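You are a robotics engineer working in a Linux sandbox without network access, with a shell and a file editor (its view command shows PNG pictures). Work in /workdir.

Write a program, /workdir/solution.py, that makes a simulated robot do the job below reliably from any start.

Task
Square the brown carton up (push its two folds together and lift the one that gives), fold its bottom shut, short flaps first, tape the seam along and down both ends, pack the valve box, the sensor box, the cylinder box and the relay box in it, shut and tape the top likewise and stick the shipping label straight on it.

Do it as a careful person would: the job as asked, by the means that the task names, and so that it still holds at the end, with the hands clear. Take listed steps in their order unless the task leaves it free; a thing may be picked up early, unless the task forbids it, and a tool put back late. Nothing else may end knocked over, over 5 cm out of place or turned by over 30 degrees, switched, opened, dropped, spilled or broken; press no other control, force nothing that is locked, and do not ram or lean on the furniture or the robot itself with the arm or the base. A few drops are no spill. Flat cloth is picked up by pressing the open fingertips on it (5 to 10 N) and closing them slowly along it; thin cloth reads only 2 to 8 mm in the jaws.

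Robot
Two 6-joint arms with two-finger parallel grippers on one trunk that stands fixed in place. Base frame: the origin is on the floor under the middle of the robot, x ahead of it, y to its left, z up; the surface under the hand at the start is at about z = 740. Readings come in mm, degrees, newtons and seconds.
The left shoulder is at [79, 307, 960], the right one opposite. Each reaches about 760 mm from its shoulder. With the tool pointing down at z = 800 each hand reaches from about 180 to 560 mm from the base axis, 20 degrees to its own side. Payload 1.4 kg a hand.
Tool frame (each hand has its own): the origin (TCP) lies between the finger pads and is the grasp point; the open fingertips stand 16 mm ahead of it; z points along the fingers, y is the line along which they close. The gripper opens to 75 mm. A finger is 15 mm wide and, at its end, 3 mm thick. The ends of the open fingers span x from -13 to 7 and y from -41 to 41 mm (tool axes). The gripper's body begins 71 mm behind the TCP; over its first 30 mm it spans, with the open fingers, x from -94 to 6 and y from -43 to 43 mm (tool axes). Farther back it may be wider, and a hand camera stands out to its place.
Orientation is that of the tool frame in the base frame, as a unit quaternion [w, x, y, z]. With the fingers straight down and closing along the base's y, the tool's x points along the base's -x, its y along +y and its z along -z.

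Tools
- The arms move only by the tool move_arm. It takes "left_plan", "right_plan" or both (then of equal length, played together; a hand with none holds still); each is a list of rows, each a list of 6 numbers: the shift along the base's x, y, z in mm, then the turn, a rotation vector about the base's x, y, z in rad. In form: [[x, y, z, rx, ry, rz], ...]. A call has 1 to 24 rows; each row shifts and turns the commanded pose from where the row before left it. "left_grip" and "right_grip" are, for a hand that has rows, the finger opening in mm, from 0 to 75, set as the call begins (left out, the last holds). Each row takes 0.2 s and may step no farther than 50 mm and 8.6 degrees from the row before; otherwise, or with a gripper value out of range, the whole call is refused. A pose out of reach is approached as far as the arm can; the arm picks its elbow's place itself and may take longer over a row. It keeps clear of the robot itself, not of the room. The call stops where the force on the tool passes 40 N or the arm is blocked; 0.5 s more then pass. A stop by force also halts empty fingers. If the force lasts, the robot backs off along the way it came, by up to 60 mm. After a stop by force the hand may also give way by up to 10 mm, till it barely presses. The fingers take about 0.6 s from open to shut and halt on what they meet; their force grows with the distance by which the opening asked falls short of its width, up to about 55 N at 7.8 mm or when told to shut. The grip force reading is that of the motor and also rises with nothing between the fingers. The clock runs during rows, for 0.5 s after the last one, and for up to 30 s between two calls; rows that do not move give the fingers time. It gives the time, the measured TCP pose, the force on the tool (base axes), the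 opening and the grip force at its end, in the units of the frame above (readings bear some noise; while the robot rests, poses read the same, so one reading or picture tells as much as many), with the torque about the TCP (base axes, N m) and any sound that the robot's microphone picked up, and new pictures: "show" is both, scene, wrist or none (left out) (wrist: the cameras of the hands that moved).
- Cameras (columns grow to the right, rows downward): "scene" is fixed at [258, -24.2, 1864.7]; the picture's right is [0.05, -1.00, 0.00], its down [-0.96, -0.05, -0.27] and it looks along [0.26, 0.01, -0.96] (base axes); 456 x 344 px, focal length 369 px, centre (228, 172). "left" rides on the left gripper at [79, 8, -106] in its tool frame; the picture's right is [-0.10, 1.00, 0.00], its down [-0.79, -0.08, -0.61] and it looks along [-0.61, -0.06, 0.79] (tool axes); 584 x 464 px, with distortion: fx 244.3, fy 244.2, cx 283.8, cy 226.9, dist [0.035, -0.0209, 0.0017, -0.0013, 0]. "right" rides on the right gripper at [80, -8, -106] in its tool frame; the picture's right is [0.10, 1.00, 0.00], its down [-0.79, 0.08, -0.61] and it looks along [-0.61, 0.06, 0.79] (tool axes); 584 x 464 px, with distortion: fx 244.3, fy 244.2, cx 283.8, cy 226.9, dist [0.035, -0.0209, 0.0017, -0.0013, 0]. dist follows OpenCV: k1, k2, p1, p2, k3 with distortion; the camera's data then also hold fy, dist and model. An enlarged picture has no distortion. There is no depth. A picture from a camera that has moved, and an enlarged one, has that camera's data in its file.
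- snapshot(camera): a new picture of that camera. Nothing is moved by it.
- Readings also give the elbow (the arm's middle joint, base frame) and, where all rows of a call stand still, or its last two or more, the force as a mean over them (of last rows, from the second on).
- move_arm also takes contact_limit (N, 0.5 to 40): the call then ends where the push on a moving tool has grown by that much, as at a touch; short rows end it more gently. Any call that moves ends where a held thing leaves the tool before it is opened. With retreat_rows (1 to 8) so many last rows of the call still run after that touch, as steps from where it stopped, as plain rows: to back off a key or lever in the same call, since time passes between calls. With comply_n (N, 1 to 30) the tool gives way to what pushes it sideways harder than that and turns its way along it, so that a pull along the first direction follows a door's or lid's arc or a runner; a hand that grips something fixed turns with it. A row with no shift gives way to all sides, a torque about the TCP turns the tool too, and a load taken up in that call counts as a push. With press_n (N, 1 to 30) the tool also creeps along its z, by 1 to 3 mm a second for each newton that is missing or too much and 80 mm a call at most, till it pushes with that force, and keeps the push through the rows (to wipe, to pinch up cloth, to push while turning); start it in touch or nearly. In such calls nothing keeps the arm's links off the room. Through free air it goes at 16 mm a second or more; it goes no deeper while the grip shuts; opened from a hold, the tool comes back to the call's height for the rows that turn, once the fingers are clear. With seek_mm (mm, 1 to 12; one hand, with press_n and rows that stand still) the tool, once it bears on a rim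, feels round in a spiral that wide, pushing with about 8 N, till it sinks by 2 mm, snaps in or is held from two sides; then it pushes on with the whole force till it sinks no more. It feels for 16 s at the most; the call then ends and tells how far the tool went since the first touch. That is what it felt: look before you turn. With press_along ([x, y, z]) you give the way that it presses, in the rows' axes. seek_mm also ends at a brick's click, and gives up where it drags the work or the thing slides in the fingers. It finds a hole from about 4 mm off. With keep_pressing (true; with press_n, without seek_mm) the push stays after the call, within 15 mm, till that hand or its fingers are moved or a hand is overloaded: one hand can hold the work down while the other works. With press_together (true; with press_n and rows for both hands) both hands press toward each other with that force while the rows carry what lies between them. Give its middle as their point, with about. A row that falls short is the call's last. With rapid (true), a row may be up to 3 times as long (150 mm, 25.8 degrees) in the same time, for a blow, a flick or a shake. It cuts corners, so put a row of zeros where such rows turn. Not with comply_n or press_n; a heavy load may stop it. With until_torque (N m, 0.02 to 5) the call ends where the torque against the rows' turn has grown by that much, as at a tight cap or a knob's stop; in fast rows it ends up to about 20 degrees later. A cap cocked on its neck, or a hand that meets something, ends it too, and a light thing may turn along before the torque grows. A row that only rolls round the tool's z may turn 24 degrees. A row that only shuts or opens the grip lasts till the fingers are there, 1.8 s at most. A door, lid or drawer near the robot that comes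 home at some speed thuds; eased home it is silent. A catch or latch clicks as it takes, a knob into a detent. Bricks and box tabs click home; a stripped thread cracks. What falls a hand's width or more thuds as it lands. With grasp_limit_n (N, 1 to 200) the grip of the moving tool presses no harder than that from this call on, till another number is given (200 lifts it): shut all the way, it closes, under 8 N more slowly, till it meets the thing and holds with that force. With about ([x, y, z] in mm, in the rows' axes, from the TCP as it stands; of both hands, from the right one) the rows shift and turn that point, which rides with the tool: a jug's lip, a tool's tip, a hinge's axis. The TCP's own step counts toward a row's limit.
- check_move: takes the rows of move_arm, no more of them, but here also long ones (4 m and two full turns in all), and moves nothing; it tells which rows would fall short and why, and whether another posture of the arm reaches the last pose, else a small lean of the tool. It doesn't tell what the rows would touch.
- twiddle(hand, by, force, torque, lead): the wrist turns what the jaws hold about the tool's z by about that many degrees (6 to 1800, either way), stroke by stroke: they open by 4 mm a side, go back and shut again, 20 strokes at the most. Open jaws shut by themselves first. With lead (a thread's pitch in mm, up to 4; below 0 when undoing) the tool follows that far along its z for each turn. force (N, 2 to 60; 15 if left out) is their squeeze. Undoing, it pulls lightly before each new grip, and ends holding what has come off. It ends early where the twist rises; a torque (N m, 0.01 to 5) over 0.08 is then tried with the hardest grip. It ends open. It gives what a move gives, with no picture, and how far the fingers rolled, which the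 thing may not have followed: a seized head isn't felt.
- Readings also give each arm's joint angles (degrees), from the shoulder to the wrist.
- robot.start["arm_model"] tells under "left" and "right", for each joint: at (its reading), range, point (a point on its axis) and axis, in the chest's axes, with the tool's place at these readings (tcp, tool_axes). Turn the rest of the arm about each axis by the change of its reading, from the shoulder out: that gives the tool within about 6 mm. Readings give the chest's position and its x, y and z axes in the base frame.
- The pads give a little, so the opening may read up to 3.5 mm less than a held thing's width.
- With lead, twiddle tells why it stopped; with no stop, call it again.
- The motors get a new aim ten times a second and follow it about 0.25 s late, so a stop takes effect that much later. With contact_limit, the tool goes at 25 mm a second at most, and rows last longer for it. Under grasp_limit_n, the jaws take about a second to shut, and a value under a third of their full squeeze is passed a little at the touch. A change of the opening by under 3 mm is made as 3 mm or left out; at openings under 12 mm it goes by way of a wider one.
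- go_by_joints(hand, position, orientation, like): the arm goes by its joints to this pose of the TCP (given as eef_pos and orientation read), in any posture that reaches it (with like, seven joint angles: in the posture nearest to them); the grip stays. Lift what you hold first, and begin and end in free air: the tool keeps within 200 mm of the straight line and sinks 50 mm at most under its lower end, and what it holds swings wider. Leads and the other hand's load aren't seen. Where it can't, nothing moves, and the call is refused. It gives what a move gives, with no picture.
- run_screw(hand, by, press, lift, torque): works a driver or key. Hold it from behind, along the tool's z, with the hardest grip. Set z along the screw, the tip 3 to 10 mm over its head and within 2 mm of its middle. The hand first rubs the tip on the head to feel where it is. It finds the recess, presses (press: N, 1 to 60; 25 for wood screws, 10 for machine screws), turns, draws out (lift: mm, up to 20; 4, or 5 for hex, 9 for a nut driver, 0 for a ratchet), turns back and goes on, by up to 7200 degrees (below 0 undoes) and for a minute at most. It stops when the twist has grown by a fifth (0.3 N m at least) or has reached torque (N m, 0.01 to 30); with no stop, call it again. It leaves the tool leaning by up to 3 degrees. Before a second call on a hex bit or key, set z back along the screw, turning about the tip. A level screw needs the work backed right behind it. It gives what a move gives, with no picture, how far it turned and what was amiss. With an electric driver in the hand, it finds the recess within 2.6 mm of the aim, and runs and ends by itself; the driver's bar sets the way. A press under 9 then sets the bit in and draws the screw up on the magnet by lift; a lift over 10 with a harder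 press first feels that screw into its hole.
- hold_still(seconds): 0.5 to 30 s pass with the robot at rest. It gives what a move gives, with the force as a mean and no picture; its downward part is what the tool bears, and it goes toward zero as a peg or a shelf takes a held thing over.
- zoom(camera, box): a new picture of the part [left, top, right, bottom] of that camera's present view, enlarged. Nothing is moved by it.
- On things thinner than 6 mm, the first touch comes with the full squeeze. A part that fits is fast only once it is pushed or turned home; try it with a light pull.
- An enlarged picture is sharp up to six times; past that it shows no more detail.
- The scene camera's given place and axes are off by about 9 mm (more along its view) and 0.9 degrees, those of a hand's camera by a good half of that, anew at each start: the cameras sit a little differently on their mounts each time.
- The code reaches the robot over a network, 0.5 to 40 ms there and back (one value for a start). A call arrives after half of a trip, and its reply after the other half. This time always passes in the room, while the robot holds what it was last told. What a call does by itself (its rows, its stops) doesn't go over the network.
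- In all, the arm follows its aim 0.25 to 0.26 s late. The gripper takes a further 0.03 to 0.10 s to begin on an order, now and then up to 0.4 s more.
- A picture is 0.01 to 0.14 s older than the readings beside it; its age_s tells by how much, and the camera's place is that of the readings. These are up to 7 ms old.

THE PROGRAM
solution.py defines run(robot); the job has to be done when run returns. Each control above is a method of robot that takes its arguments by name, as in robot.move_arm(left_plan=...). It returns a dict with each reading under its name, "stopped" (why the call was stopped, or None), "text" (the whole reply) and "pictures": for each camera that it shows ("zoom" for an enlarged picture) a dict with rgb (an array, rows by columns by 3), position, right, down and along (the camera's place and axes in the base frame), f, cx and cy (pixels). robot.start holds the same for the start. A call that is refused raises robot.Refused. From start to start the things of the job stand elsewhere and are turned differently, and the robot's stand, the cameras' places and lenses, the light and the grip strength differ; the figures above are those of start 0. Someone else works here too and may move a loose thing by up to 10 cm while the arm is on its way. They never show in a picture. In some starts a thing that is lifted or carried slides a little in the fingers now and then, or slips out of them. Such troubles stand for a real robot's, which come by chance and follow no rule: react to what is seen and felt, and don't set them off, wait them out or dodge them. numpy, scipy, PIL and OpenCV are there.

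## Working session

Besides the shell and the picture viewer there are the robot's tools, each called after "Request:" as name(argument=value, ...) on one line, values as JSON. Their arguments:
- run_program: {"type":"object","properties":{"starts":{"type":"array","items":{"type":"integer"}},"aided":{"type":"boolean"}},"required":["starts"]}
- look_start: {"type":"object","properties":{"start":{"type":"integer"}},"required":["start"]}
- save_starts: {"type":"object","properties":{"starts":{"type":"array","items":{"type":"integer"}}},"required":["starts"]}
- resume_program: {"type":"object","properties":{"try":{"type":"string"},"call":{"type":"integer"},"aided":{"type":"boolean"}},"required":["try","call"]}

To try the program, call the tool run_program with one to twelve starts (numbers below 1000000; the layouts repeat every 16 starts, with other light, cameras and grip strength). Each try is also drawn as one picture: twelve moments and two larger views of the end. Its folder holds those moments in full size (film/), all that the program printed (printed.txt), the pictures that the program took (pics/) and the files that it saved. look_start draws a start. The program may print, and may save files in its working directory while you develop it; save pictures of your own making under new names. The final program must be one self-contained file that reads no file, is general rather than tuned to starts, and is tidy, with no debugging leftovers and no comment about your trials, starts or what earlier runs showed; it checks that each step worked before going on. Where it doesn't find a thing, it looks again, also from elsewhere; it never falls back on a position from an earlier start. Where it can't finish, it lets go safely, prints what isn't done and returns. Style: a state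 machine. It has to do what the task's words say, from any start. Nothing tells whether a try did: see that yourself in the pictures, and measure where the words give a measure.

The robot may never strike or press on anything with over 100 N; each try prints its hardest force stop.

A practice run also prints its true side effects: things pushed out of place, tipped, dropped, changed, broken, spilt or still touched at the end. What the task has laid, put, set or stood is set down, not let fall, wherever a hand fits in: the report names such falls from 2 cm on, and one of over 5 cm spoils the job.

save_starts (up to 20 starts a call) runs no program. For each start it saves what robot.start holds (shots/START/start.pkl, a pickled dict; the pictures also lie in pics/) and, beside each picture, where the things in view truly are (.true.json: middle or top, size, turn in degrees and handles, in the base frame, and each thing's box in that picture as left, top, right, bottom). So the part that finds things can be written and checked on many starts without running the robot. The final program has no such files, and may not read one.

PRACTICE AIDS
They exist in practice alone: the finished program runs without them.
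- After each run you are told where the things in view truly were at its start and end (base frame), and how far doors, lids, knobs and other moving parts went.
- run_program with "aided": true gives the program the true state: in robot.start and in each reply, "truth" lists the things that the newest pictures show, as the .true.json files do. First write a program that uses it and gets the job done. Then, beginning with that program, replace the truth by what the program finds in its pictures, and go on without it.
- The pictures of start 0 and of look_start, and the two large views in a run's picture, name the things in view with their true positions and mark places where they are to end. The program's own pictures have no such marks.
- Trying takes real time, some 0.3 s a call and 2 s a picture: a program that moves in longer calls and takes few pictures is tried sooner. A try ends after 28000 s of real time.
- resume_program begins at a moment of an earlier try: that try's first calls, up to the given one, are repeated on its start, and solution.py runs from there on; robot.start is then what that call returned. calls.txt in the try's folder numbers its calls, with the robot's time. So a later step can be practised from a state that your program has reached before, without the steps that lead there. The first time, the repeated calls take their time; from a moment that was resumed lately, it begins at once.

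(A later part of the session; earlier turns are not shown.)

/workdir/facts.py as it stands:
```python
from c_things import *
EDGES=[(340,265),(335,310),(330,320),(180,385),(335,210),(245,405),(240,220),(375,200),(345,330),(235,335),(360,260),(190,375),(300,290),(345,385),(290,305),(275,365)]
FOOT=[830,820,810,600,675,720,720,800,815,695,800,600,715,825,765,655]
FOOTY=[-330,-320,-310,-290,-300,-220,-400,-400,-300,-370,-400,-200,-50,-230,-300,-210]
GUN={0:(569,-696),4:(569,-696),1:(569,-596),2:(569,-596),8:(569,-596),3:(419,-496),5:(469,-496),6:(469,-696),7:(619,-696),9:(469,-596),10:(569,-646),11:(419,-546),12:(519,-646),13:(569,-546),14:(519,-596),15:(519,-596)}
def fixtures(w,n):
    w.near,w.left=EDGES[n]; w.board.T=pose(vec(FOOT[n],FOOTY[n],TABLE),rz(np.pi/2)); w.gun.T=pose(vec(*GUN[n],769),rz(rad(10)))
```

```bash
cd /workdir; cat src/f_eyes.py; cat harness.py stub.py
```

```text
from e_strokes import *
# ---------------------------------------------------------------- pictures

# A colour's range of hue (degrees) and its least saturation; brown takes in the tape's orange.
HUES = {"brown": (15, 46, 0.22), "orange": (20, 42, 0.5), "yellow": (36, 62, 0.2), "red": (-20, 14, 0.35),
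        "green": (95, 160, 0.13), "blue": (200, 240, 0.3)}
COLOURS = [*HUES, "white", "dark", ""]
WARM = COLOURS.index("yellow")  # the colours up to this one do not show against each other
BARE_TABLE = np.array([[x, y, TABLE] for x in range(380, 600, 12) for y in range(-700, 190, 12)])
ARM_GROUPS = [range(0, 9), range(9, 18), range(18, 27), range(27, 31), (26, 31, 32), range(32, 38), range(36, 40), range(38, 43)]
HIDDEN = -1


def sample(image, pixels, *layer, order=1, outside=0):
    return ndimage.map_coordinates(image, np.broadcast_arrays(*layer, pixels[..., 1], pixels[..., 0]), order=order, cval=outside)


def circle(n):
    return np.array([[np.cos(a), np.sin(a)] for a in 2 * np.pi * fractions(n)])


@functools.cache
def wireframe(half, drum):
    """Points along a part's edges, each with the normals of the two faces that meet there."""
    ring = circle(24) if drum else itertools.product((-1, 1), repeat=2)
    hull, rows = ConvexHull([vec(*xy, z) * half for xy in ring for z in (-1, 1)]), []
    for (face, k), neighbour in np.ndenumerate(hull.neighbors):
        a, b = hull.equations[[face, neighbour], :3]
        p, q = hull.points[np.delete(hull.simplices[face], k)]
        if face < neighbour and a @ b < 0.999 and norm(q - p) > 2:
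            steps = fractions(norm(q - p) / 7)
            rows += [[p + t * (q - p), a, b] for t in steps - steps[0] / 2]
    return hull.points, *np.array(rows).transpose(1, 0, 2)


class Rim(NamedTuple):
    """Points of an outline: their part and colour, their place and the way out, in the room and in the picture."""
    part: np.ndarray
    colour: np.ndarray
    point: np.ndarray
    out: np.ndarray
    pixel: np.ndarray
    normal: np.ndarray
    scale: np.ndarray


class View:
    """A picture freed of distortion, with a map for each colour."""

    def __init__(self, camera, picture, arms, greys):
        self.camera = camera
        self.joints = {hand: (arms.angles(hand), arms.opening(hand)) for hand in SIDE}
        self.f = vec(picture["f"], picture.get("fy", picture["f"]))
        self.centre = vec(picture["cx"], picture["cy"]) - 0.5
        self.T = frame(picture["position"], picture["along"], x=vec(*picture["right"]))
        rgb = picture["rgb"].astype(np.float32) + 8
        if "dist" in picture:
            rgb = cv2.undistort(rgb, np.vstack([np.column_stack([np.diag(self.f), self.centre]), UP]), vec(*picture["dist"]))
        self.blank = ndimage.binary_dilation(rgb[..., 1] < 8, iterations=3, border_value=1)
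        greys[camera] = self.table_grey(rgb, greys.get(camera, vec(140, 140, 133)))
        self.rgb = np.float32(rgb / greys[camera])
        hue, saturation, self.light = cv2.split(cv2.cvtColor(cv2.GaussianBlur(self.rgb, (0, 0), 0.6), cv2.COLOR_RGB2HSV))
        maps = {"white": np.clip((self.light - 1.04) / 0.28, 0, 1.3) * (saturation < 0.17), "dark": (self.light < 0.68) & (saturation < 0.3)}
        for colour, (low, high, least) in HUES.items():
            maps[colour] = ((hue - low) % 360 < high - low) & (saturation > least)
        for colour in ("yellow", "green", "blue"):
            maps[colour] = np.maximum(maps[colour], 0.5 * maps["white"])
        lettering = np.ones((2 * round(self.f[0] / (70 if camera in SIDE else 330)) + 1,) * 2)
        self.maps = np.array([cv2.morphologyEx(np.float32(maps[colour]), cv2.MORPH_CLOSE, lettering) for colour in COLOURS[:-1]])

    def table_grey(self, rgb, before):
        """The colour of the bare table in this picture, or as before if too little of it shows."""
        greys = sample(rgb.transpose(2, 0, 1), self.project(BARE_TABLE)[0][:, None], np.arange(3), order=0) / before
        greys = greys[(greys[:, 1] > 0.67) & (np.ptp(greys, axis=1) < 0.2 * greys[:, 1])]
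        return before * np.median(greys, axis=0) if len(greys) > 60 else before

    def project(self, points):
        """Their pixels and depths."""
        local = (points - self.T[:3, 3]) @ self.T[:3, :3]
        return local[..., :2] / np.maximum(local[..., 2:], 1) * self.f + self.centre, local[..., 2]

    def paint(self, canvas, points, value, radii=None):
        """Fills the outline of these points, or of balls round them."""
        pixels, depths = self.project(points)
        ahead = depths > (15 if radii is None else radii + 12)
        if radii is not None:
            pixels = pixels[:, None] + circle(8) * (radii * self.f[0] / np.maximum(depths, 1))[:, None, None]
        if ahead.any():
            cv2.fillConvexPoly(canvas, cv2.convexHull(np.int32(16 * pixels[ahead].reshape(-1, 2))), int(value), shift=4)

    def hidden(self, offsets):
        """Where the picture shows nothing, or an arm."""
        canvas = np.zeros(self.blank.shape, np.uint8)
        self.paint(canvas, apply(CHEST[1], wireframe(tuple(CHEST[2]), False)[1]), 1)
        for hand, (q, opening) in self.joints.items():
            balls = arm_balls(hand, q + offsets[hand], opening)
            for group in ARM_GROUPS[:3 if hand == self.camera else None]:
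                self.paint(canvas, balls[group, :3], 1, balls[group, 3] + (1 if hand == self.camera else 5))
        return (canvas > 0) | self.blank | (cv2.dilate(canvas, np.ones((61, 61))) * self.maps[-1] * (self.camera in SIDE) > 0)

    def outlines(self, things, hidden):
        """The part of each thing's outline that should show."""
        canvas, eye, rims = np.full(hidden.shape, len(COLOURS), np.int16), self.T[:3, 3], {}
        for number, thing in enumerate(sorted(things, key=lambda t: -norm(t.p - eye)), 1):
            rows = []
            for k, part in sorted(enumerate(thing.parts()), key=lambda p: -norm(apply(thing.T, p[1].pose[:3, 3]) - eye)):
                T, colour = thing.T @ part.pose, COLOURS.index(part.colour)
                corners, points, a, b = wireframe(tuple(part.half), part.drum)
                self.paint(canvas, apply(T, np.vstack([corners, points])), 16 * number + max(colour, WARM))
                rays = points - apply(inv(T), eye)
                on = ((rays * a).sum(1) * (rays * b).sum(1) < 0) & bool(part.colour)
                out = np.abs((rays * b).sum(1))[on, None] * a[on] + np.abs((rays * a).sum(1))[on, None] * b[on]
                rows.append((np.full(len(out), k), np.full(len(out), colour), apply(T, points[on]), out @ T[:3, :3].T))
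            rims[thing] = number, self.rim(*map(np.concatenate, zip(*rows)))
        canvas[hidden] = HIDDEN
        for thing, (number, rim) in rims.items():
            inside, outside = (sample(canvas, rim.pixel + d * rim.normal, order=0, outside=HIDDEN) for d in (-2.5, 2.5))
            own = np.maximum(rim.colour, WARM)
            shows = (inside == 16 * number + own) & (outside % 16 != own) & (outside != HIDDEN)
            shows &= (rim.scale > 0) & (rim.point[:, 2] < TABLE + thing.stands_out_to)
            rims[thing] = Rim(*(column[shows] for column in rim))
        return rims

    def rim(self, part, colour, point, out):
        out = out / norm(out, axis=1, keepdims=True)
        pixel, depth = self.project(point)
        normal = out @ self.T[:3, :2]
        length = norm(normal, axis=1)
        return Rim(part, colour, point, out, pixel, normal / length[:, None], self.f[0] / depth / length)

    def misses(self, rim, reach):
        """How many pixels farther out than each point its colour ends; nan where it does not within reach."""
        steps = np.arange(-int(reach.max()) - 3, int(reach.max()) + 4)
        profiles = sample(self.maps, rim.pixel[:, None] + steps[:, None] * rim.normal[:, None], rim.colour[:, None])
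        drops = ndimage.correlate1d(profiles, vec(1, 1, 1, 0, -1, -1, -1) / 3) * (np.abs(steps) <= reach[:, None])
        best = (drops * (1 - 0.25 * (steps / reach[:, None]) ** 2)).argmax(1)
        across = rim.pixel[:, None] + (steps[best, None] + np.arange(-3, 4))[..., None] * rim.normal[:, None]
        changes = (np.diff(sample(self.rgb.transpose(2, 0, 1), across[:, :, None], np.arange(3)), axis=1) ** 2).sum(2) + 1e-9
        return np.where(drops.max(1) > 0.4, steps[best] + changes @ np.arange(-2.5, 3) / changes.sum(1), np.nan)

    def matches(self, thing, places, hidden):
        """The best of the places in each region for each shape and turn of the thing, led by how well it fits."""
        maps, eye = np.where(hidden, np.nan, self.maps), self.T[:3, 3]
        far = ndimage.distance_transform_edt(~(maps[COLOURS.index(thing.parts()[0].colour)] > 0.7))
        pixels, depths = self.project(places)
        places = places[sample(far, pixels, order=0, outside=1e4) * np.abs(depths) / self.f[0] < 2 * thing.grain + thing.hollow]
        regions = np.round((places - thing.p) / max(0.3 * (eye[2] - TABLE), 140)) @ (1, 100, 0)
        for region in (places[regions == number] for number in np.unique(regions)):
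            middle, centred = region.mean(0), copy.copy(self)
            centred.T, centred.f = frame(eye, middle - eye, x=AHEAD), vec(0.6, 0.6) * norm(middle - eye)
            centred.centre = vec(*hidden.shape[::-1]) / 2
            for (cost, shape), turn in itertools.product(thing.shapes(), thing.turns):
                twin = shape.at(pose(middle + (shape.p - middle) * UP, rz(rad(turn)) @ shape.T[:3, :3]))
                rim = centred.outlines([twin], np.zeros_like(hidden))[twin]
                rim = Rim(*(column[::len(column) // 50 + 1] for column in rim))
                points = (region - middle)[:, None] + rim.point
                inside, outside = (sample(maps, self.project(points + d * rim.out)[0], rim.colour, order=0, outside=np.nan)
                                   for d in np.outer((-1, 1), thing.grain * np.resize((0.6, 1.2), len(rim.part)))[..., None])
                scores = np.nan_to_num(inside - outside - 0.2).sum(1) / max(len(rim.part), 1) - cost
                yield scores.max(), twin.at(shifted(twin.T, region[scores.argmax()] - middle))

    def find_fingertips(self, tool):
        """The fingertips that stand out in a hand's own picture: their places on the tool and their pixels."""
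        tips = {side: vec(7, side * (self.joints[self.camera][1] / 2 + 1.5), 16) for side in (1, -1)}
        pixels = {side: self.project(apply(tool, tip))[0] for side, tip in tips.items()}
        drawn, found = np.full(self.light.shape, 255, np.uint8), []
        for side, pixel in pixels.items():
            wedge = np.array([[-1.5, 0.7], [1.5, 0.7], [13, 18], [-5, 18]]) * (side, 1) * self.f / 244
            cv2.fillConvexPoly(drawn, np.int32(16 * (pixel + wedge)), 0, cv2.LINE_AA, 4)
        for side, (u, v) in ((side, np.int32(pixel)) for side, pixel in pixels.items()):
            match = cv2.matchTemplate(np.minimum(self.light[v - 34:v + 35, u - 34:u + 35], 0.9), np.float32(drawn[v - 10:v + 11, u - 10:u + 11]), cv2.TM_CCOEFF_NORMED)
            _, likeness, _, place = cv2.minMaxLoc(match)
            if likeness > 0.88:
                found.append((tips[side], pixels[side] + place - 24))
        return found


# ---------------------------------------------------------------- finding things

def own_twists(T):
    """How a body moves (shift of the origin, turn) when it shifts along and turns about its own axes."""
    R = T[:3, :3]
    return np.block([[R, np.cross(T[:3, 3], R.T).T], [np.zeros((3, 3)), R]])


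def nudged(T, step):
    return T @ pose(step[:3], rot(step[3:]))


class Eyes:
    """Fits the things' outlines to the pictures; a Kalman filter also learns how the cameras sit and how the joints misread."""

    def __init__(self, robot, arms, world):
        self.robot, self.arms, self.world, self.greys = robot, arms, world, {}
        first = {camera: View(camera, picture, arms, self.greys) for camera, picture in robot.start["pictures"].items()}
        self.mount = {camera: inv(arms.now(camera)) @ view.T if camera in SIDE else view.T for camera, view in first.items()}
        self.overview, self.unused = first["scene"], [first[hand] for hand in SIDE]
        sizes = {**dict.fromkeys(first, 6), "left arm": 9, "right arm": 9, **{t.name: 6 + len(t.angles) for t in world.things}}
        self.slot = {name: slice(end - size, end) for (name, size), end in zip(sizes.items(), np.cumsum(list(sizes.values())))}
        self.cov = np.eye(sum(sizes.values()))
        self.doubt("scene", np.diag(vec(7, 7, 14, *rad([0.7] * 3)) ** 2))
        for hand in SIDE:
            self.doubt(hand, np.diag(vec(3.5, 3.5, 6, *rad([0.45] * 3)) ** 2))
            A = np.diag(vec(*rad([0.6, 0.6, 0.6, 2.5, 2.5, 2.5]), 3, 3, 3))
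            A[6:, :6] = -jacobian(hand, rad([0, 25, 90, 65, 90, 0]), ZERO) @ A[:6, :6]  # joints are off by degrees, yet the TCP only by millimetres
            self.doubt(hand + " arm", A @ A.T)

    def doubt(self, name, cov):
        slot = self.slot[name]
        self.cov[slot], self.cov[:, slot] = 0, 0
        self.cov[slot, slot] = cov

    def loosen(self, thing):
        """Allows for the thing having slid on the table or in the fingers."""
        if thing.hand:
            R, spread = thing.grasp[:3, :3], vec(4, 0.7, 4, *rad([1, 4, 1]))
        else:
            thing.T = thing.at_rest()
            R, spread = thing.T[:3, :3], vec(15, 15, 0.8, *rad([0.5, 0.5, 8]))
        A = block_diag(R.T * spread[:3], R.T * spread[3:], np.diag(thing.play()))
        self.doubt(thing.name, A @ A.T)

    # ---- taking pictures

    def scene_view(self, things):
        """The whole scene, or the part round these things enlarged."""
        if not things:
            self.overview = View("scene", self.robot.snapshot(camera="scene")["pictures"]["scene"], self.arms, self.greys)
            return self.overview
        size = vec(*self.overview.light.shape[::-1])
        pixels, depths = self.overview.project(np.array([thing.p for thing in things]))
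        half = size * min(((np.ptp(pixels, axis=0) + 500 * self.overview.f / depths.mean()) / size).max(), 1) / 2
        middle = np.clip((pixels.min(0) + pixels.max(0)) / 2, half, size - half)
        reply = self.robot.zoom(camera="scene", box=[round(x) for x in (*(middle - half), *(middle + half))])
        return View("scene", reply["pictures"]["zoom"], self.arms, self.greys)

    def hand_view(self, hand):
        return View(hand, self.robot.snapshot(camera=hand)["pictures"][hand], self.arms, self.greys)

    def tool(self, view):
        return fk(view.camera, view.joints[view.camera][0] + self.arms.offset[view.camera]) if view.camera in SIDE else pose()

    def place(self, views):
        """Puts the cameras and the held things where they are now believed to be."""
        for view in views:
            view.T = self.tool(view) @ self.mount[view.camera]
        for thing in self.world.things:
            if thing.hand:
                thing.T = self.arms.now(thing.hand) @ thing.grasp
< truncated lines 250-280 >
...ixel in tips:
            point = apply(self.tool(view), tip)
            rim = view.rim(None, None, np.array([point] * 2), np.cross(point - view.T[:3, 3], view.T[:3, :2].T))
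            twists = self.twists(view, view.camera, np.zeros((4, 4)), view.camera)
            yield None, self.slopes(view, rim, twists), ((pixel - rim.pixel) * rim.normal).sum(1), np.full(2, 1.5)

    def shift(self, step):
        for camera, mount in self.mount.items():
            self.mount[camera] = nudged(mount, step[self.slot[camera]])
        for hand in SIDE:
            self.arms.offset[hand] = self.arms.offset[hand] + step[self.slot[hand + " arm"]][:6]
            BASE[hand] = BASE[hand] + step[self.slot[hand + " arm"]][6:]
        for thing in self.world.known():
            own = step[self.slot[thing.name]]
            if thing.hand:
                thing.grasp = nudged(thing.grasp, own[:6])
            thing.become(thing.at(nudged(thing.T, own[:6])).bent(own[6:]))

    def fit(self, views, things):
        """Gives the things whose outlines disagree with the pictures; if there are none, the fit is kept."""
        prior, moved = np.linalg.inv(self.cov), np.zeros(len(self.cov))
        self.place(views)
        tips = [view.find_fingertips(self.tool(view)) if view.camera in SIDE else [] for view in views]
        for reach in (28, 20, 14, 9, 5, 3, 1, 0):
            weights, pull, seen, agreed = prior.copy(), -prior @ moved, Counter(), Counter()
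            for view, found in zip(views, tips):
                for thing, slopes, misses, noise in self.measure(view, found, things, reach):
                    good, misses = np.isfinite(misses), np.nan_to_num(misses)
                    weight = good * min(1, 12 / max(good.sum(), 1)) / ((noise + reach / 4) ** 2 + misses ** 2 / 2)
                    weights += slopes.T * weight @ slopes
                    pull += slopes.T * weight @ misses
                    seen[thing] += len(good)
                    agreed[thing] += good.sum()
            step = np.linalg.solve(weights, pull)
            moved += step
            self.shift(step)
            self.place(views)
        self.tally = {thing.name: (agreed[thing], seen[thing]) for thing in things if seen[thing]}
        refuted = [thing for thing in things if agreed[thing] < 0.6 * seen[thing] - 5]
        if refuted:
            self.shift(-moved)
            self.place(views)
        else:
            self.cov = np.linalg.inv(weights)
        return refuted

    # ---- searching

    def search(self, thing, views, reach):
        """Tries the thing at every place within reach and every turn; takes the best if it is good enough."""
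        start = thing.at(thing.at_rest())
        grid = np.array([[x, y, start.p[2]] for x in np.arange(*thing.range_x, thing.grain) for y in np.arange(-850, 450, thing.grain)])
        grid = grid[norm(grid - start.p, axis=1) < reach]
        grid = grid[block_gaps(*Room(self.world.blocks(), ignore=(thing.name, "table")).arrays(), np.insert(grid, 3, 0, axis=1)).min(0) > 0]
        tries = (found for view in views for found in view.matches(start, grid, view.hidden(self.arms.offset)))
        score, twin = max(tries, key=lambda found: found[0], default=(0, None))
        self.score = score
        if score > 0.34:
            thing.become(twin)
        return score > 0.34

    def look(self, things, hands=(), everywhere=False):
        """Looks with the scene camera and these hands' cameras; gives those of the things that it does not find."""
        if hands:
            self.arms.wait()
        self.place([self.overview])
        views = [self.scene_view(() if everywhere else things), *map(self.hand_view, hands)]
        self.place(views)
        self.latest = views[0]
        for hand in SIDE:
            slot = self.slot[hand + " arm"]
            self.cov[slot, slot] += np.diag(vec(*rad([0.1, 0.1, 0.1, 0.3, 0.3, 0.3]), 0.3, 0.3, 0.3) ** 2)
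        missing = [thing for thing in things if thing.T is None and not self.search(thing, views, np.inf)]
        searched = set()
        for thing in (thing for thing in things if thing not in missing):
            if everywhere and len(thing.shapes()) > 1:
                self.search(thing, views[:1], 160)
            self.loosen(thing)
        while refuted := self.fit(views + self.unused, [thing for thing in self.world.known() if thing not in missing]):
            for thing in refuted:
                if thing.hand or thing in searched or not self.search(thing, views, np.inf if everywhere else 160):
                    missing.append(thing)
                searched.add(thing)
                self.loosen(thing)
        self.unused = []
        return [thing for thing in things if thing in missing]

    def find_table(self):
        """Finds the bright rim at the table's near and left edges, and the board at its back."""
        view, world = self.overview, self.world

        def edge(lines, inward):
            outside, *inside = (sample(view.light, view.project(lines + d * inward)[0], outside=np.nan) for d in (-6, 5, 20, 35))
            return lines[np.nan_to_num(np.clip(np.min(inside, axis=0) - outside, 0, 0.5)).mean(1).argmax(), 0]
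        world.near = edge(np.array([[[x, y, TABLE] for y in range(-650, 190, 10)] for x in range(160, 420, 3)]), AHEAD)[0]
        world.left = edge(np.array([[[world.near + x, y, TABLE] for x in range(20, 400, 10)] for y in range(170, 450, 3)]), -LEFTWARD)[1]
        return self.search(world.board, [view], np.inf)

    def find_packed(self, box):
        """Finds a packed box's top in the last picture, near where it was put; tells whether it is there."""
        def cover(places):
            tops = apply(box.stowed, np.array([vec(*xy, 1) for xy in places]) * box.half)
            pixels = self.latest.project(apply(self.world.carton.lid(), shifts[:, None] + tops))[0]
            return np.minimum(sample(self.latest.maps, pixels, COLOURS.index(box.colour)), 1).mean(1)
        shifts = np.array([[a, b, 0] for a in range(-40, 41, 2) for b in range(-44, 45, 2)])
        inside = cover(itertools.product(np.linspace(-0.95, 0.95, 14), np.linspace(-0.9, 0.9, 6)))
        best = (inside - cover(itertools.product((-1.12, -1.05, 1.05, 1.12), (-0.5, 0.5))) / 3 - norm(shifts, axis=1) / 1000).argmax()
        if inside[best] > 0.4:
            box.stowed = shifted(box.stowed, shifts[best])
        return inside[best] > 0.4

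    def taped(self):
        """Whether the last picture shows tape along the carton's upper seam."""
        seam = apply(self.world.carton.lid(), [[s, across, 0] for s in range(-100, 101, 10) for across in (-6, 6)])
        return sample(self.latest.maps, self.latest.project(seam)[0], COLOURS.index("orange")).mean() > 0.7
"""dev harness: logging, recording, resuming"""
import sys,os,pickle,time,glob,traceback,io; sys.path[:0]=['/workdir/src','/workdir']
import g_job as J
from g_job import *
from truth import *
import facts
_log=None
def log(*a,**k):
    global _log
    _log=_log or open('log.txt','a',buffering=1); print(*a,file=_log)
STD=('taken','time','left_','right_','chest','left joints allow','right joints allow','stops so far')
class Spy:
    def __init__(s,robot):
        s.r=robot; s.start=robot.start; s.Refused=robot.Refused; s.n=0; s.truth={}; s.ever={}; s.job=None; s.npic=0; s.rec=open('rec.pkl','wb'); s.take(robot.start)
    def take(s,r):
        if r.get('truth'): s.truth={t['name']:t for t in r['truth']}; s.ever.update(s.truth); s.since={**getattr(s,'since',{}),**s.truth}
    def __getattr__(s,name):
        if name.startswith('__') or name=='since': raise AttributeError(name)
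        f=getattr(s.r,name)
        def g(**k):
            r=f(**k); s.n+=1
            if name not in ('zoom','snapshot'): s.since={}
            s.take(r)
            ex=[l for l in r['text'].split('\n') if not l.startswith(STD) and 'times; it has' not in l and l.strip()]
            if ex: log(f'   [{s.n}] !{name}:',' | '.join(ex))
            for c,p in (r.get('pictures') or {}).items():
                s.npic+=1; s.dump('pic',dict(call=name,args=k,key=c,pic={**p,'rgb':cv2.imencode('.png',p['rgb'])[1].tobytes()}))
            return r
        return g
    def dump(s,kind,d): pickle.dump((kind,s.n,d),s.rec); s.rec.flush()
class LogArms(Arms):
    def play(s,paths,*a,**k):
        try: Arms.play(s,paths,*a,**k)
        finally:
            f=sys._getframe(1)
            while f.f_code.co_name in('move','drive','travel','go','roll'): f=f.f_back
            w=s.robot.job.world; c=true_carton(s.robot.truth,w.carton) if s.robot.truth else None; t=say(c); same=t==getattr(s,'_t','?'); s._t=t
            x=''
            if w.gun.hand and c and 'red tape gun' in s.robot.truth and 'right' in paths:
                g=w.gun.at(s.now('right')@w.gun.grasp); L=inv(c.lid()); x=f' roller goal{apply(inv(w.carton.lid())@s.aim("right")@w.gun.grasp,ROLLER).round()} true{apply(L@true_thing(s.robot.truth,g).T,ROLLER).round()}'
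            if f.f_code.co_name=='push':
                v=f.f_back.f_locals; x=' N%.1f got%.0f lever%.0f'%(v['newtons'],*s.robot.job.on_flap(v['pair'],v['hand']))
            log(f'   [{s.robot.n}] {f.f_code.co_name} t{s.reply["time"]:.0f}',*[f"{h[0].upper()} lag{s.lag(h).round()} F{s.exerted(h,s.goal[h].at).round()} g{s.opening(h)}" for h in paths],x,'' if same else '| '+t)
class P(pickle.Pickler):
    def persistent_id(s,o): return 'robot' if isinstance(o,Spy) else None
    def reducer_override(s,o):
        if isinstance(o,View): return (object.__new__,(View,),{**{k:v for k,v in vars(o).items() if k not in('rgb','maps','light','blank')},'light':Shape(o.light.shape)})
        return NotImplemented
class Shape:
    def __init__(s,shape): s.shape=shape
def freeze(o): b=io.BytesIO(); P(b).dump((o,dict(BASE))); return b.getvalue()
def thaw(b,robot):
    u=pickle.Unpickler(io.BytesIO(b)); u.persistent_load=lambda i:robot; o,base=u.load(); BASE.update(base); return o
def records(f):
    with open(f,'rb') as h:
        while True:
            try: yield pickle.load(h)
            except Exception: return
def watch(E):
    look=E.look
    def logged(s,things,hands=(),*a,**k):
        R=s.robot; things=list(things); t0=time.process_time(); R.dump('look',dict(job=freeze(R.job),things=[t.name for t in things],hands=list(hands),a=a,k=k,state=R.job.state.__name__))
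        out=look(s,things,hands,*a,**k); R.dump('seen',dict(truth=R.since,reply={k:v for k,v in s.arms.reply.items() if k!='pictures'}))
        log(f'   [{R.n}] look',''.join(h[0] for h in hands),f'cpu{time.process_time()-t0:.1f}',*[f'{t.name} {say(t)}'+(' MISSING' if t in out else '')+(f' err {wrong(t,true_thing(R.since,t))}' if R.since and t.T is not None else '')+' %d/%d;'%s.tally.get(t.name,(0,0)) for t in things])
        return out
    E.look=logged
    fit,search=E.fit,E.search
    def fit2(s,*a):
        out=fit(s,*a)
        if out: log('      refuted',*[t.name+' %d/%d'%s.tally[t.name] for t in out])
        return out
    def search2(s,t,*a):
        out=search(s,t,*a); log(f'      search {t.name} {s.score:.2f} {say(t) if out else None}'); return out
    E.fit,E.search=fit2,search2
    fp=E.find_packed
    def fp2(s,b):
        out=fp(s,b); t=s.robot.truth.get(b.name); log(f'      packed {b.name} {out} {b.stowed[:3,3].round()}',t and f"true {apply(inv(s.world.carton.lid()),t['centre']).round()} y{wrap(t['yaw']-deg(s.world.carton.yaw),180):.0f} tilt{t['tilt']}"); return out
    E.find_packed=fp2
class Stop(Exception): pass
def frozen(run,call,kind='state',robot=None):
    d=[d for k,n,d in records(glob.glob(f'/workdir/runs/{run}/rec.pkl')[0]) if k==kind and n<=call][-1]; return thaw(d['job'],robot)
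def stepwise(job,say,rows=2):
    """from now on plays a few rows at a time and logs say()"""
    A=job.arms
    def play(s,paths,*a,**k):
        n=max(map(len,paths.values()))
        if k.get('rapid'): return Arms.play(s,paths,*a,**k)
        for i in range(0,n,rows): Arms.play(s,{h:p[i:i+rows] or p[-1:] for h,p in paths.items()},*a,**k); log(f'   [{s.robot.n}]',say())
    LogArms.play=play
def play(robot,resume=None,until=None,mishaps=99,then=None,first=None):
    """resume=(try, call); until=(state name, end)"""
    R=Spy(robot); E=J.Eyes; watch(E); t0=time.time()
    def said(*a): log('!!',*a); print(*a)
    J.print=said
    def wrap_state(name,f):
        def g(s):
            R.dump('state',dict(job=freeze(s),state=name)); log(f'== [{R.n}] {name} t{s.arms.reply["time"]:.0f} wall{time.time()-t0:.0f} pics{R.npic}')
            if until in((name,s.end),name) or sum(s.mishaps.values())-m0>=mishaps: raise Stop
            return f(s)
        g.__name__=name; return g
    import inspect,re
    for name in set(re.findall(r'self\.(\w+)(?![\w(.\[])',''.join(l for l in inspect.getsourcelines(Job)[0] if ' return ' in l),re.M))|{'survey','turn_over'}:
        if callable(getattr(Job,name,None)): setattr(Job,name,wrap_state(name,getattr(Job,name)))
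    if resume:
        d=[d for kind,n,d in records(glob.glob(f'/workdir/runs/{resume[0]}*/rec.pkl')[0]) if kind=='state' and n==resume[1]][0]
        job=thaw(d['job'],R); R.n=resume[1]
    else:
        arms,world=LogArms(R),World(); job=Job(arms,world,E(R,arms,world))
    R.job=job; m0=sum(job.mishaps.values())
    try:
        if first: first(job)
        job.run()
    except Stop:
        if then: then(job)
    except Exception: log(traceback.format_exc()); print('CRASH')
    log(f'== [{R.n}] end t{job.arms.reply["time"]:.0f} wall{time.time()-t0:.0f} pics{R.npic}')
def trace(job,state,rows=2):
    """stepwise log of the fingertips in the true carton's frame for the slow moves"""
    A=job.arms; w=job.world
    def tell():
        R=A.robot; R.snapshot(camera='scene'); c=true_carton(R.truth,w.carton)
        if not c: return '?'
        L=inv(c.lid()); B=inv(w.carton.lid()); r=B[:3,:3]
        return ' '.join(f'{h[0].upper()} at{apply(L,A.tip(h)).round()} lag{(r@A.lag(h)).round()} F{(r@A.exerted(h)).round()}' for h in SIDE)+f' C{apply(B,c.lid()[:3,3]).round()} '+say(c).split(') ')[1]
    stepwise(job,tell,rows)
def ends(job,name):
    """enlarged pictures of the carton's ends from the hands' cameras, and from above"""
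    A=job.arms; R=A.robot; c=job.carton; ims=[]
    for h in SIDE:
        v=job.eyes.hand_view(h); job.eyes.place([v]); p,d=v.project(apply(c.lid(),vec(SIDE[h]*END,0,-50))); r=100*v.f[0]/d
        try: ims.append(R.zoom(camera=h,box=[int(x) for x in np.clip([p[0]-1.25*r,p[1]-r,p[0]+1.25*r,p[1]+r],0,[584,464]*2)])['pictures']['zoom']['rgb'])
        except Exception as e: log('zoom',h,p,e)
    p,d=job.eyes.overview.project(c.p); ims.append(R.zoom(camera='scene',box=[int(x) for x in (p[0]-80,p[1]-60,p[0]+80,p[1]+60)])['pictures']['zoom']['rgb'])
    cv2.imwrite(name+'.png',np.hstack([cv2.resize(i,(400,310),interpolation=cv2.INTER_AREA) for i in ims])[...,::-1])
import sys; sys.path.insert(0,'/workdir')
from harness import play
def run(robot): play(robot,mishaps=4)
```

```bash
cd /workdir; sed -n 248,282p src/f_eyes.py; cat ed.py lg ctx truth.py; ls runs | tail -12; nproc
```

```text
            if thing.hand:
                thing.T = self.arms.now(thing.hand) @ thing.grasp

    # ---- fitting

    def twists(self, view, name, T, hand):
        """How a body moves with each number of the filter's state."""
        twists = np.zeros((6, len(self.cov)))
        twists[:, self.slot[name]][:, :6] = own_twists(T)
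        if hand in SIDE:
            twists[:, self.slot[hand + " arm"]] = np.hstack([joint_twists(hand, view.joints[hand][0] + self.arms.offset[hand]), np.eye(6, 3)])
        return twists

    def slopes(self, view, rim, twists, thing=None):
        """How many pixels each point of a rim moves out with each number of the filter's state."""
        slopes = np.hstack([rim.out, np.cross(rim.point, rim.out)]) @ (twists - self.twists(view, view.camera, view.T, view.camera))
        if thing and len(thing.angles):
            before = np.array([inv(thing.T @ part.pose) for part in thing.parts()])
            for k, change in enumerate(0.001 * np.eye(len(thing.angles))):
                twin = thing.bent(change)
                moves = (twin.T @ np.array([part.pose for part in twin.parts()]) @ before - np.eye(4))[rim.part, :3] / 0.001
                slopes[:, self.slot[thing.name].start + 6 + k] = np.einsum("ni,nij,nj->n", rim.out, moves, np.insert(rim.point, 3, 1, axis=1))
        return slopes * rim.scale[:, None]

    def measure(self, view, tips, things, reach):
        """Slopes, misses and noise (pixels) of each thing's outline and of the fingertips."""
        for thing, rim in view.outlines(things, view.hidden(self.arms.offset)).items():
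            if len(rim.part) > 3:
                slopes = self.slopes(view, rim, self.twists(view, thing.name, thing.T, thing.hand), thing)
                noise = np.hypot(0.8, 0.8 * rim.scale)
                likely = 3 * np.sqrt(((slopes @ self.cov) * slopes).sum(1))
                yield thing, slopes, view.misses(rim, 3 * noise + np.minimum(likely, reach)), noise
        for tip, pixel in tips:
            point = apply(self.tool(view), tip)
            rim = view.rim(None, None, np.array([point] * 2), np.cross(point - view.T[:3, 3], view.T[:3, :2].T))
"""helpers for editing the sources"""
import re,glob
def _f(n): return glob.glob(f'/workdir/src/{n}_*.py')[0] if len(n)==1 else n
def rep(n,a,b):
    f=_f(n); s=open(f).read(); assert s.count(a)==1,(s.count(a),a); open(f,'w').write(s.replace(a,b))
def fun(n,new,name=None,after=None):
    """replace (or add after another) a function / method / class"""
    f=_f(n); s=open(f).read(); new=new.strip('\n')
    name=name or re.search(r'(?:def|class) (\w+)',new).group(1); key=after or name
    ind=re.match(' *',new).group(0) if new else ' *'
    ms=list(re.finditer(rf'^({ind})(?:def|class) {key}\b.*\n',s,re.M)); assert len(ms)==1,(key,len(ms)); m=ms[0]; ind=m.group(1)
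    e=m.end()+re.match(rf'(?:\n*{ind} +\S.*\n)*',s[m.end():]).end(); gap='\n' if ind else '\n\n'
    s=s[:e]+gap+new+'\n'+s[e:] if after else (s[:m.start()]+new+'\n'+s[e:] if new else s[:m.start()-len(gap)]+s[e:])
    open(f,'w').write(s)
#!/bin/bash
# lg run [from-call to-call]: compact log
awk -v a=${2:-0} -v b=${3:-99999} '{ if (match($0,/\[[0-9]+\] /)) n=substr($0,RSTART+1,RLENGTH-3)+0; if (n>=a && n<=b) print }' /workdir/runs/$1/log.txt | sed 's/  */ /g; s/\[ /[/g; s/\. / /g; s/\.\]/]/g; s/ \]/]/g; s/-0\([] ]\)/0\1/g'
#!/bin/bash
# ctx run [before after nth]: the log round a mishap
n=$(./lg $1 | grep -n '^!!\|Traceback' | sed -n "${4:-1}p" | cut -d: -f1); ./lg $1 | sed -n "$((n-${2:-10}>0?n-${2:-10}:1)),$((n+${3:-2}))p" | cut -c1-${W:-190}
"""things from the practice truth"""
import sys; sys.path.insert(0,'/workdir/src')
from e_strokes import *
np.set_printoptions(precision=1,suppress=True,linewidth=220)
def true_carton(truth,prior):
    c=prior.at(prior.T); pts=[]; shear=None
    for n,t in truth.items():
        if not n.startswith('brown carton'): continue
        w=n.split()[2:]
        if w==['inside']: pts.append((None,t['top'])); continue
        wall,end=('front',0) if not w else (w[0],{'wall':0,'top':1,'bottom':-1}[w[1]])
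        pts.append((f'{wall} flap {end}' if end else f'{wall} wall',t['centre']))
        if end: c.set_flaps([wall],end,t['now'])
        elif wall!='front': shear=rad(180-t['now'] if wall=='back' else t['now'])
    if len(pts)<3: return None
    def fit(a):
        c.angles[0]=a; P={p.name:p.pose[:3,3] for p in c.parts()}
        M=np.array([P[k] if k else P['front wall']+vec(0,76.7,-45) for k,_ in pts]); W=np.array([p for _,p in pts])
        R=Rotation.align_vectors(W-W.mean(0),M-M.mean(0))[0].as_matrix(); T=pose(W.mean(0)-R@M.mean(0),R)
        return np.sqrt(((apply(T,M)-W)**2).sum(1).mean())+.01*abs(a-prior.angles[0]),a,T
    _,c.angles[0],c.T=fit(shear) if shear is not None else min(map(fit,rad(np.arange(2,179,2))),key=lambda r:r[0])
    return c
def true_thing(truth,thing):
    """a twin of the thing at its true pose, or None"""
    if thing.name=='carton': return true_carton(truth,thing)
    t=truth.get({'tape gun':'red tape gun','label':'shipping label','feeder':'label feeder'}.get(thing.name,thing.name))
    if not t: return None
    c=vec(*t['centre']); yaw=rad(t['yaw']+(90 if thing.name in('label','feeder') else 0))
    if thing.name=='tape gun' and (thing.hand or t['tilt']>5):
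        if not t.get('handles'): return thing.at(pose(c,thing.T[:3,:3]))
        u=unit(vec(*t['handles'][0])-c); z=unit(thing.T[:3,2]-u*(u@thing.T[:3,2]))
        return thing.at(frame(c,z,x=rot(-z*np.arctan2(-17,-94))@u))
    if thing.name in BOXES and thing.T is not None: yaw=thing.yaw+wrap(yaw-thing.yaw,np.pi)
    return thing.at(pose(c,rz(wrap(yaw-thing.yaw))@thing.T[:3,:3] if thing.hand else rz(yaw)))
def say(t):
    if t is None or t.T is None: return '?'
    R=t.T[:3,:3]; s=f'({t.p[0]:.0f},{t.p[1]:.0f},{t.p[2]:.0f}) y{deg(t.yaw):.0f}'
    if t.name=='carton': s+=f' roll{deg(np.arctan2(R[2,1],R[2,2])):.0f} sq{t.squareness:.0f} '+' '.join(f"{w[0]}{'t' if e>0 else 'b'}{t.flap(w,e):.0f}" for e in (-1,1) for w in HINGE if abs(t.flap(w,e))>2)
    return s
def wrong(t,u):
    """how far t is off u"""
    if u is None or t.T is None: return '?'
    return f'{t.p-u.p} {deg(turn_between(u.T,t.T))}'
073_start7
074_start7
075_start7
076_start7
077_start7
078_start7
079_start1
079_start2
079_start3
079_start9
080_start1
081_start1
2
```

```bash
cd /workdir; grep -n '^!!' runs/079_start9/log.txt | head; ./lg 079_start9 | grep -n 'roller\|== \[.*tape' | sed -n 1,60p | cut -c1-200
```

```text
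143:!! fold_long_flaps: a flap did not fold
490:!! tape: the tape did not go down the second end
531:!! tape: the flaps do not shut
572:!! tape: the flaps do not shut
196: [211] take t278 R lag[-1 1 0] F[0 0 0] g21.9 roller goal[-413 150 -105] true[-414 147 -108] | (453,-151,866) y131 roll-180 sq88 lb97 rb97 fb46 bb47
197:== [211] tape t278 wall217 pics48
203: [220] tape t296 R lag[2 -2 -1] F[0 0 0] g21.9 roller goal[-151 0 -58] true[-152 0 -59] | (453,-152,866) y130 roll-180 sq87 lb98 rb97 fb90 bb90
205: [225] tape t298 R lag[4 1 2] F[0 0 0] g21.9 roller goal[-151 0 -58] true[-147 2 -60] | (453,-152,866) y131 roll-180 sq87 lb98 rb97 fb90 bb90
208: [227] tape t306 R lag[-3 9 1] F[1 1 -8] g21.9 roller goal[-14 0 12] true[-21 3 12] 
212: [230] tape t315 R lag[0 0 2] F[-2 0 -6] g21.9 roller goal[0 0 12] true[0 -1 11] | (453,-152,866) y130 roll-180 sq87 lb98 rb97 fb90 bb90
215: [234] tape t318 R lag[2 6 1] F[1 1 -7] g21.9 roller goal[92 0 12] true[88 2 12] 
220: [240] tape t328 R lag[1 8 0] F[4 -3 0] g21.9 roller goal[126 0 -66] true[126 0 -69] 
222: [241] tape t332 R lag[2 -2 1] F[0 0 0] g21.9 roller goal[171 0 -50] true[176 -2 -53] | (452,-153,866) y131 roll-180 sq87 lb98 rb97 fb90 bb90
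225: [244] tape t337 R lag[1 -3 2] F[0 0 0] g21.9 roller goal[196 0 45] true[202 -4 41] | (451,-153,866) y131 roll180 sq87 lb98 rb97 fb90 bb90
226:== [244] check_tape t337 wall282 pics57
227: [246] set_down t348 R lag[2 0 0] F[0 0 0] g21.9 roller goal[-430 166 -105] true[-429 166 -116] | (451,-153,866) y131 roll180 sq87 lb97 rb88 fb89 bb87
228: [247] set_down t350 R lag[-1 2 -7] F[1 0 -7] g21.9 roller goal[-430 166 -152] true[-433 165 -149] 
457: [489] take t674 R lag[0 2 2] F[0 0 -1] g21.9 roller goal[-458 71 -31] true[-459 71 -33] 
458:== [489] tape t674 wall554 pics119
467: [498] tape t693 R lag[2 1 2] F[2 1 0] g21.9 roller goal[-151 0 -58] true[-147 7 -59] | (442,-160,792) y121 roll0 sq87 lb97 rb90 fb90 bb88 lt100 rt100 ft91 bt91
469: [503] tape t695 R lag[3 1 1] F[1 1 -1] g21.9 roller goal[-151 0 -58] true[-147 4 -58] | (442,-159,792) y120 roll0 sq87 lb90 rb90 fb90 bb88 lt100 rt100 ft91 bt91
472: [505] tape t703 R lag[0 10 2] F[1 1 -9] g21.9 roller goal[-14 0 13] true[-23 4 11] 
476: [508] tape t711 R lag[3 -1 3] F[1 0 -7] g21.9 roller goal[0 0 13] true[1 1 11] 
479: [512] tape t715 R lag[3 8 2] F[1 0 -7] g21.9 roller goal[92 0 13] true[87 8 12] 
484: [518] tape t725 R lag[4 80 -68] F[3 -2 -8] g21.9 roller goal[126 0 -66] true[52 46 13] 
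486: [519] tape t728 R lag[-5 4 -9] F[2 0 -4] g21.9 roller goal[171 0 -50] true[152 0 -35] | (442,-160,792) y121 roll0 sq87 lb97 rb90 fb91 bb88 lt100 rt100 ft90 bt91
489: [522] tape t734 R lag[1 -2 0] F[0 0 1] g21.9 roller goal[196 0 45] true[187 3 49] | (442,-159,792) y120 roll0 sq87 lb97 rb85 fb91 bb88 lt100 rt100 ft90 bt91
491: [523] back_off t735 L lag[0 0 0] F[0 0 0] g29.2 R lag[0 0 -1] F[1 1 0] g21.9 roller goal[198 0 45] true[187 5 51] 
497: [534] set_down t752 R lag[3 1 -2] F[0 1 -1] g21.9 roller goal[-454 72 -31] true[-451 78 -34] | (442,-159,792) y120 roll0 sq87 lb97 rb85 fb91 bb88 lt93 rt100 ft79 bt79
498: [535] set_down t754 R lag[2 2 -4] F[1 1 -7] g21.9 roller goal[-454 72 -78] true[-450 75 -76] 
514:== [553] tape t772 wall666 pics141
521: [561] take t782 R lag[-1 2 0] F[0 0 -1] g21.9 roller goal[-452 94 -31] true[-455 95 -49] 
522:== [561] tape t782 wall673 pics143
532: [569] back_off t791 L lag[-4 3 -9] F[1 -1 -3] g29.7 R lag[0 1 -2] F[0 0 0] g21.9 roller goal[-454 95 -31] true[-455 96 -46] | (441,-159,792) y123 roll0 sq87 lb97 rb85 fb91 bb88 lt99 rt100 ft90 bt
534: [571] back_off t794 R lag[0 1 2] F[0 0 0] g21.9 roller goal[-453 103 58] true[-452 102 27] 
539: [580] set_down t801 R lag[2 1 0] F[1 0 -1] g21.9 roller goal[-453 86 -31] true[-452 98 -49] | (441,-159,792) y123 roll0 sq87 lb97 rb85 fb91 bb88 lt91 rt100 ft50 bt53
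540: [581] set_down t802 R lag[-3 4 -7] F[1 0 -7] g21.9 roller goal[-453 86 -78] true[-458 93 -76] 
555:== [598] tape t820 wall711 pics158
562: [606] take t830 R lag[-2 1 1] F[0 0 0] g21.9 roller goal[-467 96 -30] true[-470 96 -30] 
563:== [606] tape t830 wall719 pics160
573: [614] back_off t840 L lag[-4 3 -9] F[0 0 -2] g30.4 R lag[0 0 -1] F[0 0 0] g21.9 roller goal[-469 99 -31] true[-470 97 -30] | (441,-159,792) y123 roll0 sq87 lb97 rb85 fb91 bb88 lt99 rt100 ft90 bt9
575: [616] back_off t843 R lag[-1 -1 4] F[0 0 1] g21.9 roller goal[-468 107 58] true[-466 102 52] 
580: [625] set_down t849 R lag[1 0 0] F[1 0 0] g21.9 roller goal[-452 92 -31] true[-450 98 -36] | (441,-159,792) y123 roll0 sq87 lb97 rb85 fb91 bb88 lt89 rt100 ft58 bt66
581: [626] set_down t851 R lag[0 2 -3] F[1 0 -6] g21.9 roller goal[-452 92 -78] true[-452 96 -77] 
601:== [644] tape t870 wall759 pics175
```

```bash
cd /workdir; cat dry.py | head -50; ls shots | head -40 | tr '\n' ' '; cat replay.py
```

```text
"""offline dry run of the job with perfect arms and eyes"""
import sys,time,pickle; sys.path.insert(0,'/workdir/src')
import g_job as J
from g_job import *
from facts import *
np.set_printoptions(precision=0,suppress=True,linewidth=200)
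def soft(c,m):
    if not c and m.startswith(('no ','cannot','the carton stands')) and 'tape came' not in m: raise Trouble(m)
J.require=soft
class Robot:
    class Refused(Exception): pass
class FakeArms(Arms):
    def __init__(s):
        s.robot=Robot(); s.offset={h:np.zeros(6) for h in SIDE}; s.lead=dict(s.offset); s.trim=dict(s.offset); s.weight={h:(0,ZERO) for h in SIDE}
        s.goal={'left':Push(frame(vec(295,410,1000),-UP,x=-AHEAD)),'right':Push(frame(vec(322,-229,955),-UP,x=-AHEAD))}; s.sent={h:ik(h,s.aim(h))[0] for h in SIDE}; s.g={h:75 for h in SIDE}; s.t=0; s.n=0; s.heard='rip snap'
    def q(s,h): return ik(h,s.aim(h))[0]
    def opening(s,h):
        t=s.world.held(h); return max(s.g[h],t.width if t else 0)
    def play(s,paths,grip=None,rapid=False,**o):
        for h,p in paths.items():
            for g in p: s.sent[h]=s.command(h,as_push(g))
        s.g.update(grip or {}); n=max(map(len,paths.values())); s.t+=.2*n+.55*(1+n//24)+(.8 if o else 0); s.n+=1
    def wait(s,t=.5): s.t+=t
    def grip(s,*a): return Arms.grip(s,*a) or 6
class FakeEyes:
    def __init__(s,w,A): s.w,s.A,s.n=w,A,0
    def look(s,things,hands=(),reach=0,**k):
        s.n+=1+len(hands)
        for t in s.w.things:
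            if t.hand: t.T=s.A.now(t.hand)@t.grasp
        return []
    def __getattr__(s,n): return lambda *a,**k: True
def world(n):
    w=World(); T=pickle.load(open('/workdir/layouts.pkl','rb'))[n]; T.setdefault('brown carton',dict(centre=[480,-250,742],yaw=-100))
    P=lambda t,d=0: pose(t['centre'],rz(rad(t['yaw']+d)))
    for b in w.boxes: b.T=P(T[b.name])
    c=P(T['brown carton'],180); w.carton.T=w.carton.resting(apply(c,vec(-75,0,0)),heading(c[:3,0]),1)
    w.feeder.T=P(T['shipping label'],90)@pose(vec(31,0,-37.6))
    fixtures(w,n); return w
def go(n,verbose=False):
    w=world(n); A=FakeArms(); A.world=w; E=FakeEyes(w,A); j=Job(A,w,E); out=[]; t0=time.process_time()
    def xy(T): return f'({T[0,3]:.0f},{T[1,3]:.0f},{deg(heading(T[:3,0])):.0f})'
    while j.state and len(out)<70:
        name=j.state.__name__; t=time.process_time(); s=A.t; j.visits[name,j.end,len(j.packed)]+=1
        try: j.state=j.state()
        except Trouble as e:
            out.append(f'!!{name}: {e}')
            if verbose: import traceback; traceback.print_exc()
            break
        out.append(name)
0 1 10 11 12 13 14 15 2 3 4 5 6 7 8 9 """replays a recorded look offline: j,views,d = setup(run,call)"""
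import sys; sys.path[:0]=['/workdir/src','/workdir']
from harness import *
class Fake:
    class Refused(Exception): pass
    def __init__(s,pics): s.pics=pics; s.job=None
    def nxt(s):
        d=s.pics.pop(0); p=dict(d['pic']); p['rgb']=cv2.imdecode(np.frombuffer(p['rgb'],np.uint8),1); return {'pictures':{d['key']:p}}
    def snapshot(s,camera): return s.nxt()
    def zoom(s,camera,box): return s.nxt()
    def hold_still(s,seconds): return s.after or s.job.arms.reply
def setup(run,call):
    """call: the number on the look's log line"""
    rs=list(records(f'/workdir/runs/{run}/rec.pkl'))
    e=[i for i,(k,n,d) in enumerate(rs) if k=='seen' and n==call][0]; b=max(i for i in range(e) if rs[i][0]=='look')
    R=Fake([d for k,n,d in rs[b:e] if k=='pic']); d=rs[b][2]; j=thaw(d['job'],R); R.job=j; j.eyes.unused=[]; R.after=rs[e][2].get('reply'); R.truth=rs[e][2]['truth']
    things=[t for n in d['things'] for t in j.world.things if t.name==n]
    return j,things,d
def relook(run,call):
    j,things,d=setup(run,call); out=j.eyes.look(things,d['hands'],*d['a'],**d['k']); T=j.arms.robot.truth
    print(run,call,*[f'{t.name} {say(t)}'+(' MISSING' if t in out else '')+(f' err {wrong(t,true_thing(T,t))}' if T and t.T is not None else '')+' %d/%d;'%j.eyes.tally.get(t.name,(0,0)) for t in things]); return j
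```

```bash
cd /workdir; ./lg 079_start9 505 520 | cut -c1-260; ./lg 079_start9 561 569 | cut -c1-260; grep -h 'heard' runs/079_start1/log.txt | cut -c1-200
```

```text
 [505] !move_arm: heard: rip, rip
 [505] tape t703 R lag[0 10 2] F[1 1 -9] g21.9 roller goal[-14 0 13] true[-23 4 11] 
 [506] tape t705 L lag[-1 -1 2] F[0 0 0] g29.2 | (442,-159,792) y120 roll0 sq87 lb90 rb90 fb90 bb88 lt100 rt100 ft90 bt91
 [507] tape t707 L lag[0 0 0] F[0 0 0] g29.2 
 [508] !move_arm: heard: rip
 [508] tape t711 R lag[3 -1 3] F[1 0 -7] g21.9 roller goal[0 0 13] true[1 1 11] 
 [511] look r cpu0.3 carton (446,-155,793) y121 roll0 sq87 lb97 rb85 fb91 bb88 lt93 rt92 ft90 bt88 err [4.4 4.4 0.3] [-0.1 0.2 0.3] 165/184; tape gun (404,-83,978) y-60 err [6.6 3.1 -0.6] [0.1 0.3 -0.4] 155/171;
 [512] !move_arm: heard: rip, rip
 [512] tape t715 R lag[3 8 2] F[1 0 -7] g21.9 roller goal[92 0 13] true[87 8 12] 
 [513] approach t717 L lag[-5 1 -3] F[0 -1 0] g29.2 | (442,-159,792) y120 roll0 sq87 lb90 rb90 fb90 bb88 lt100 rt100 ft90 bt90
 [516] look l cpu0.2 carton (449,-160,793) y121 roll0 sq89 lb97 rb85 fb91 bb88 lt93 rt93 ft81 bt81 err [7.8 -0.4 0.5] [-0.4 0.1 0.4] 327/353; tape gun (354,-8,975) y-59 err [5.5 4 -2.6] [2.8 1.2 0.8] 110/152;
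 [517] tape t721 L lag[-4 -1 -6] F[1 -2 -17] g28.3 | (442,-160,792) y121 roll0 sq87 lb97 rb90 fb91 bb88 lt100 rt100 ft90 bt90
 [518] !move_arm: heard: rip
 [518] tape t725 R lag[4 80 -68] F[3 -2 -8] g21.9 roller goal[126 0 -66] true[52 46 13] 
 [519] !move_arm: heard: snap, rip
 [519] tape t728 R lag[-5 4 -9] F[2 0 -4] g21.9 roller goal[171 0 -50] true[152 0 -35] | (442,-160,792) y121 roll0 sq87 lb97 rb90 fb91 bb88 lt100 rt100 ft90 bt91
 [520] tape t730 L lag[-2 -1 2] F[0 -1 0] g29.2 | (442,-160,792) y120 roll0 sq87 lb97 rb90 fb91 bb88 lt100 rt100 ft90 bt91
 [561] take t782 R lag[-1 2 0] F[0 0 -1] g21.9 roller goal[-452 94 -31] true[-455 95 -49] 
== [561] tape t782 wall673 pics143
 [562] approach t784 L lag[-3 -2 0] F[0 -1 -1] g50.1 | (441,-159,792) y123 roll0 sq87 lb90 rb85 fb90 bb90 lt99 rt100 ft90 bt90
 [563] approach t785 L lag[-4 -1 -2] F[0 -1 -1] g60.3 
 refuted tape gun 76/136 cylinder box 15/45
 search cylinder box 0.48 (666,-202,756) y-89
 refuted cylinder box 38/90
 [566] look l cpu0.6 carton (445,-155,793) y123 roll0 sq88 lb97 rb85 fb91 bb88 lt91 rt91 ft88 bt89 err [3.9 4.4 0.6] [0 0.1 0.3] 351/378;
 [567] tape t788 L lag[16 -24 32] F[0 -1 -3] g60.3 | (441,-159,792) y123 roll0 sq87 lb97 rb85 fb91 bb88 lt99 rt100 ft90 bt90
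 [568] tape t790 L lag[15 -24 9] F[4 -6 -22] g36.3 | (441,-159,792) y123 roll0 sq87 lb97 rb85 fb91 bb88 lt99 rt100 ft90 bt90
!! tape: the flaps do not shut
 [569] back_off t791 L lag[-4 3 -9] F[1 -1 -3] g29.7 R lag[0 1 -2] F[0 0 0] g21.9 roller goal[-454 95 -31] true[-455 96 -46] | (441,-159,792) y123 roll0 sq87 lb97 rb85 fb91 bb88 lt99 rt100 ft90 bt91
   [212] !move_arm: heard: rip, rip
   [213] !move_arm: heard: rip
   [216] !move_arm: heard: rip
   [220] !move_arm: heard: rip, rip
   [226] !move_arm: heard: rip, rip
   [227] !move_arm: heard: snap
   [503] !move_arm: heard: rip, snap, rip, rip
   [504] !move_arm: heard: rip, rip
   [507] !move_arm: heard: rip
   [511] !move_arm: heard: rip, rip
   [517] !move_arm: heard: rip, rip, snap, rip
   [521] !move_arm: heard: snap
```

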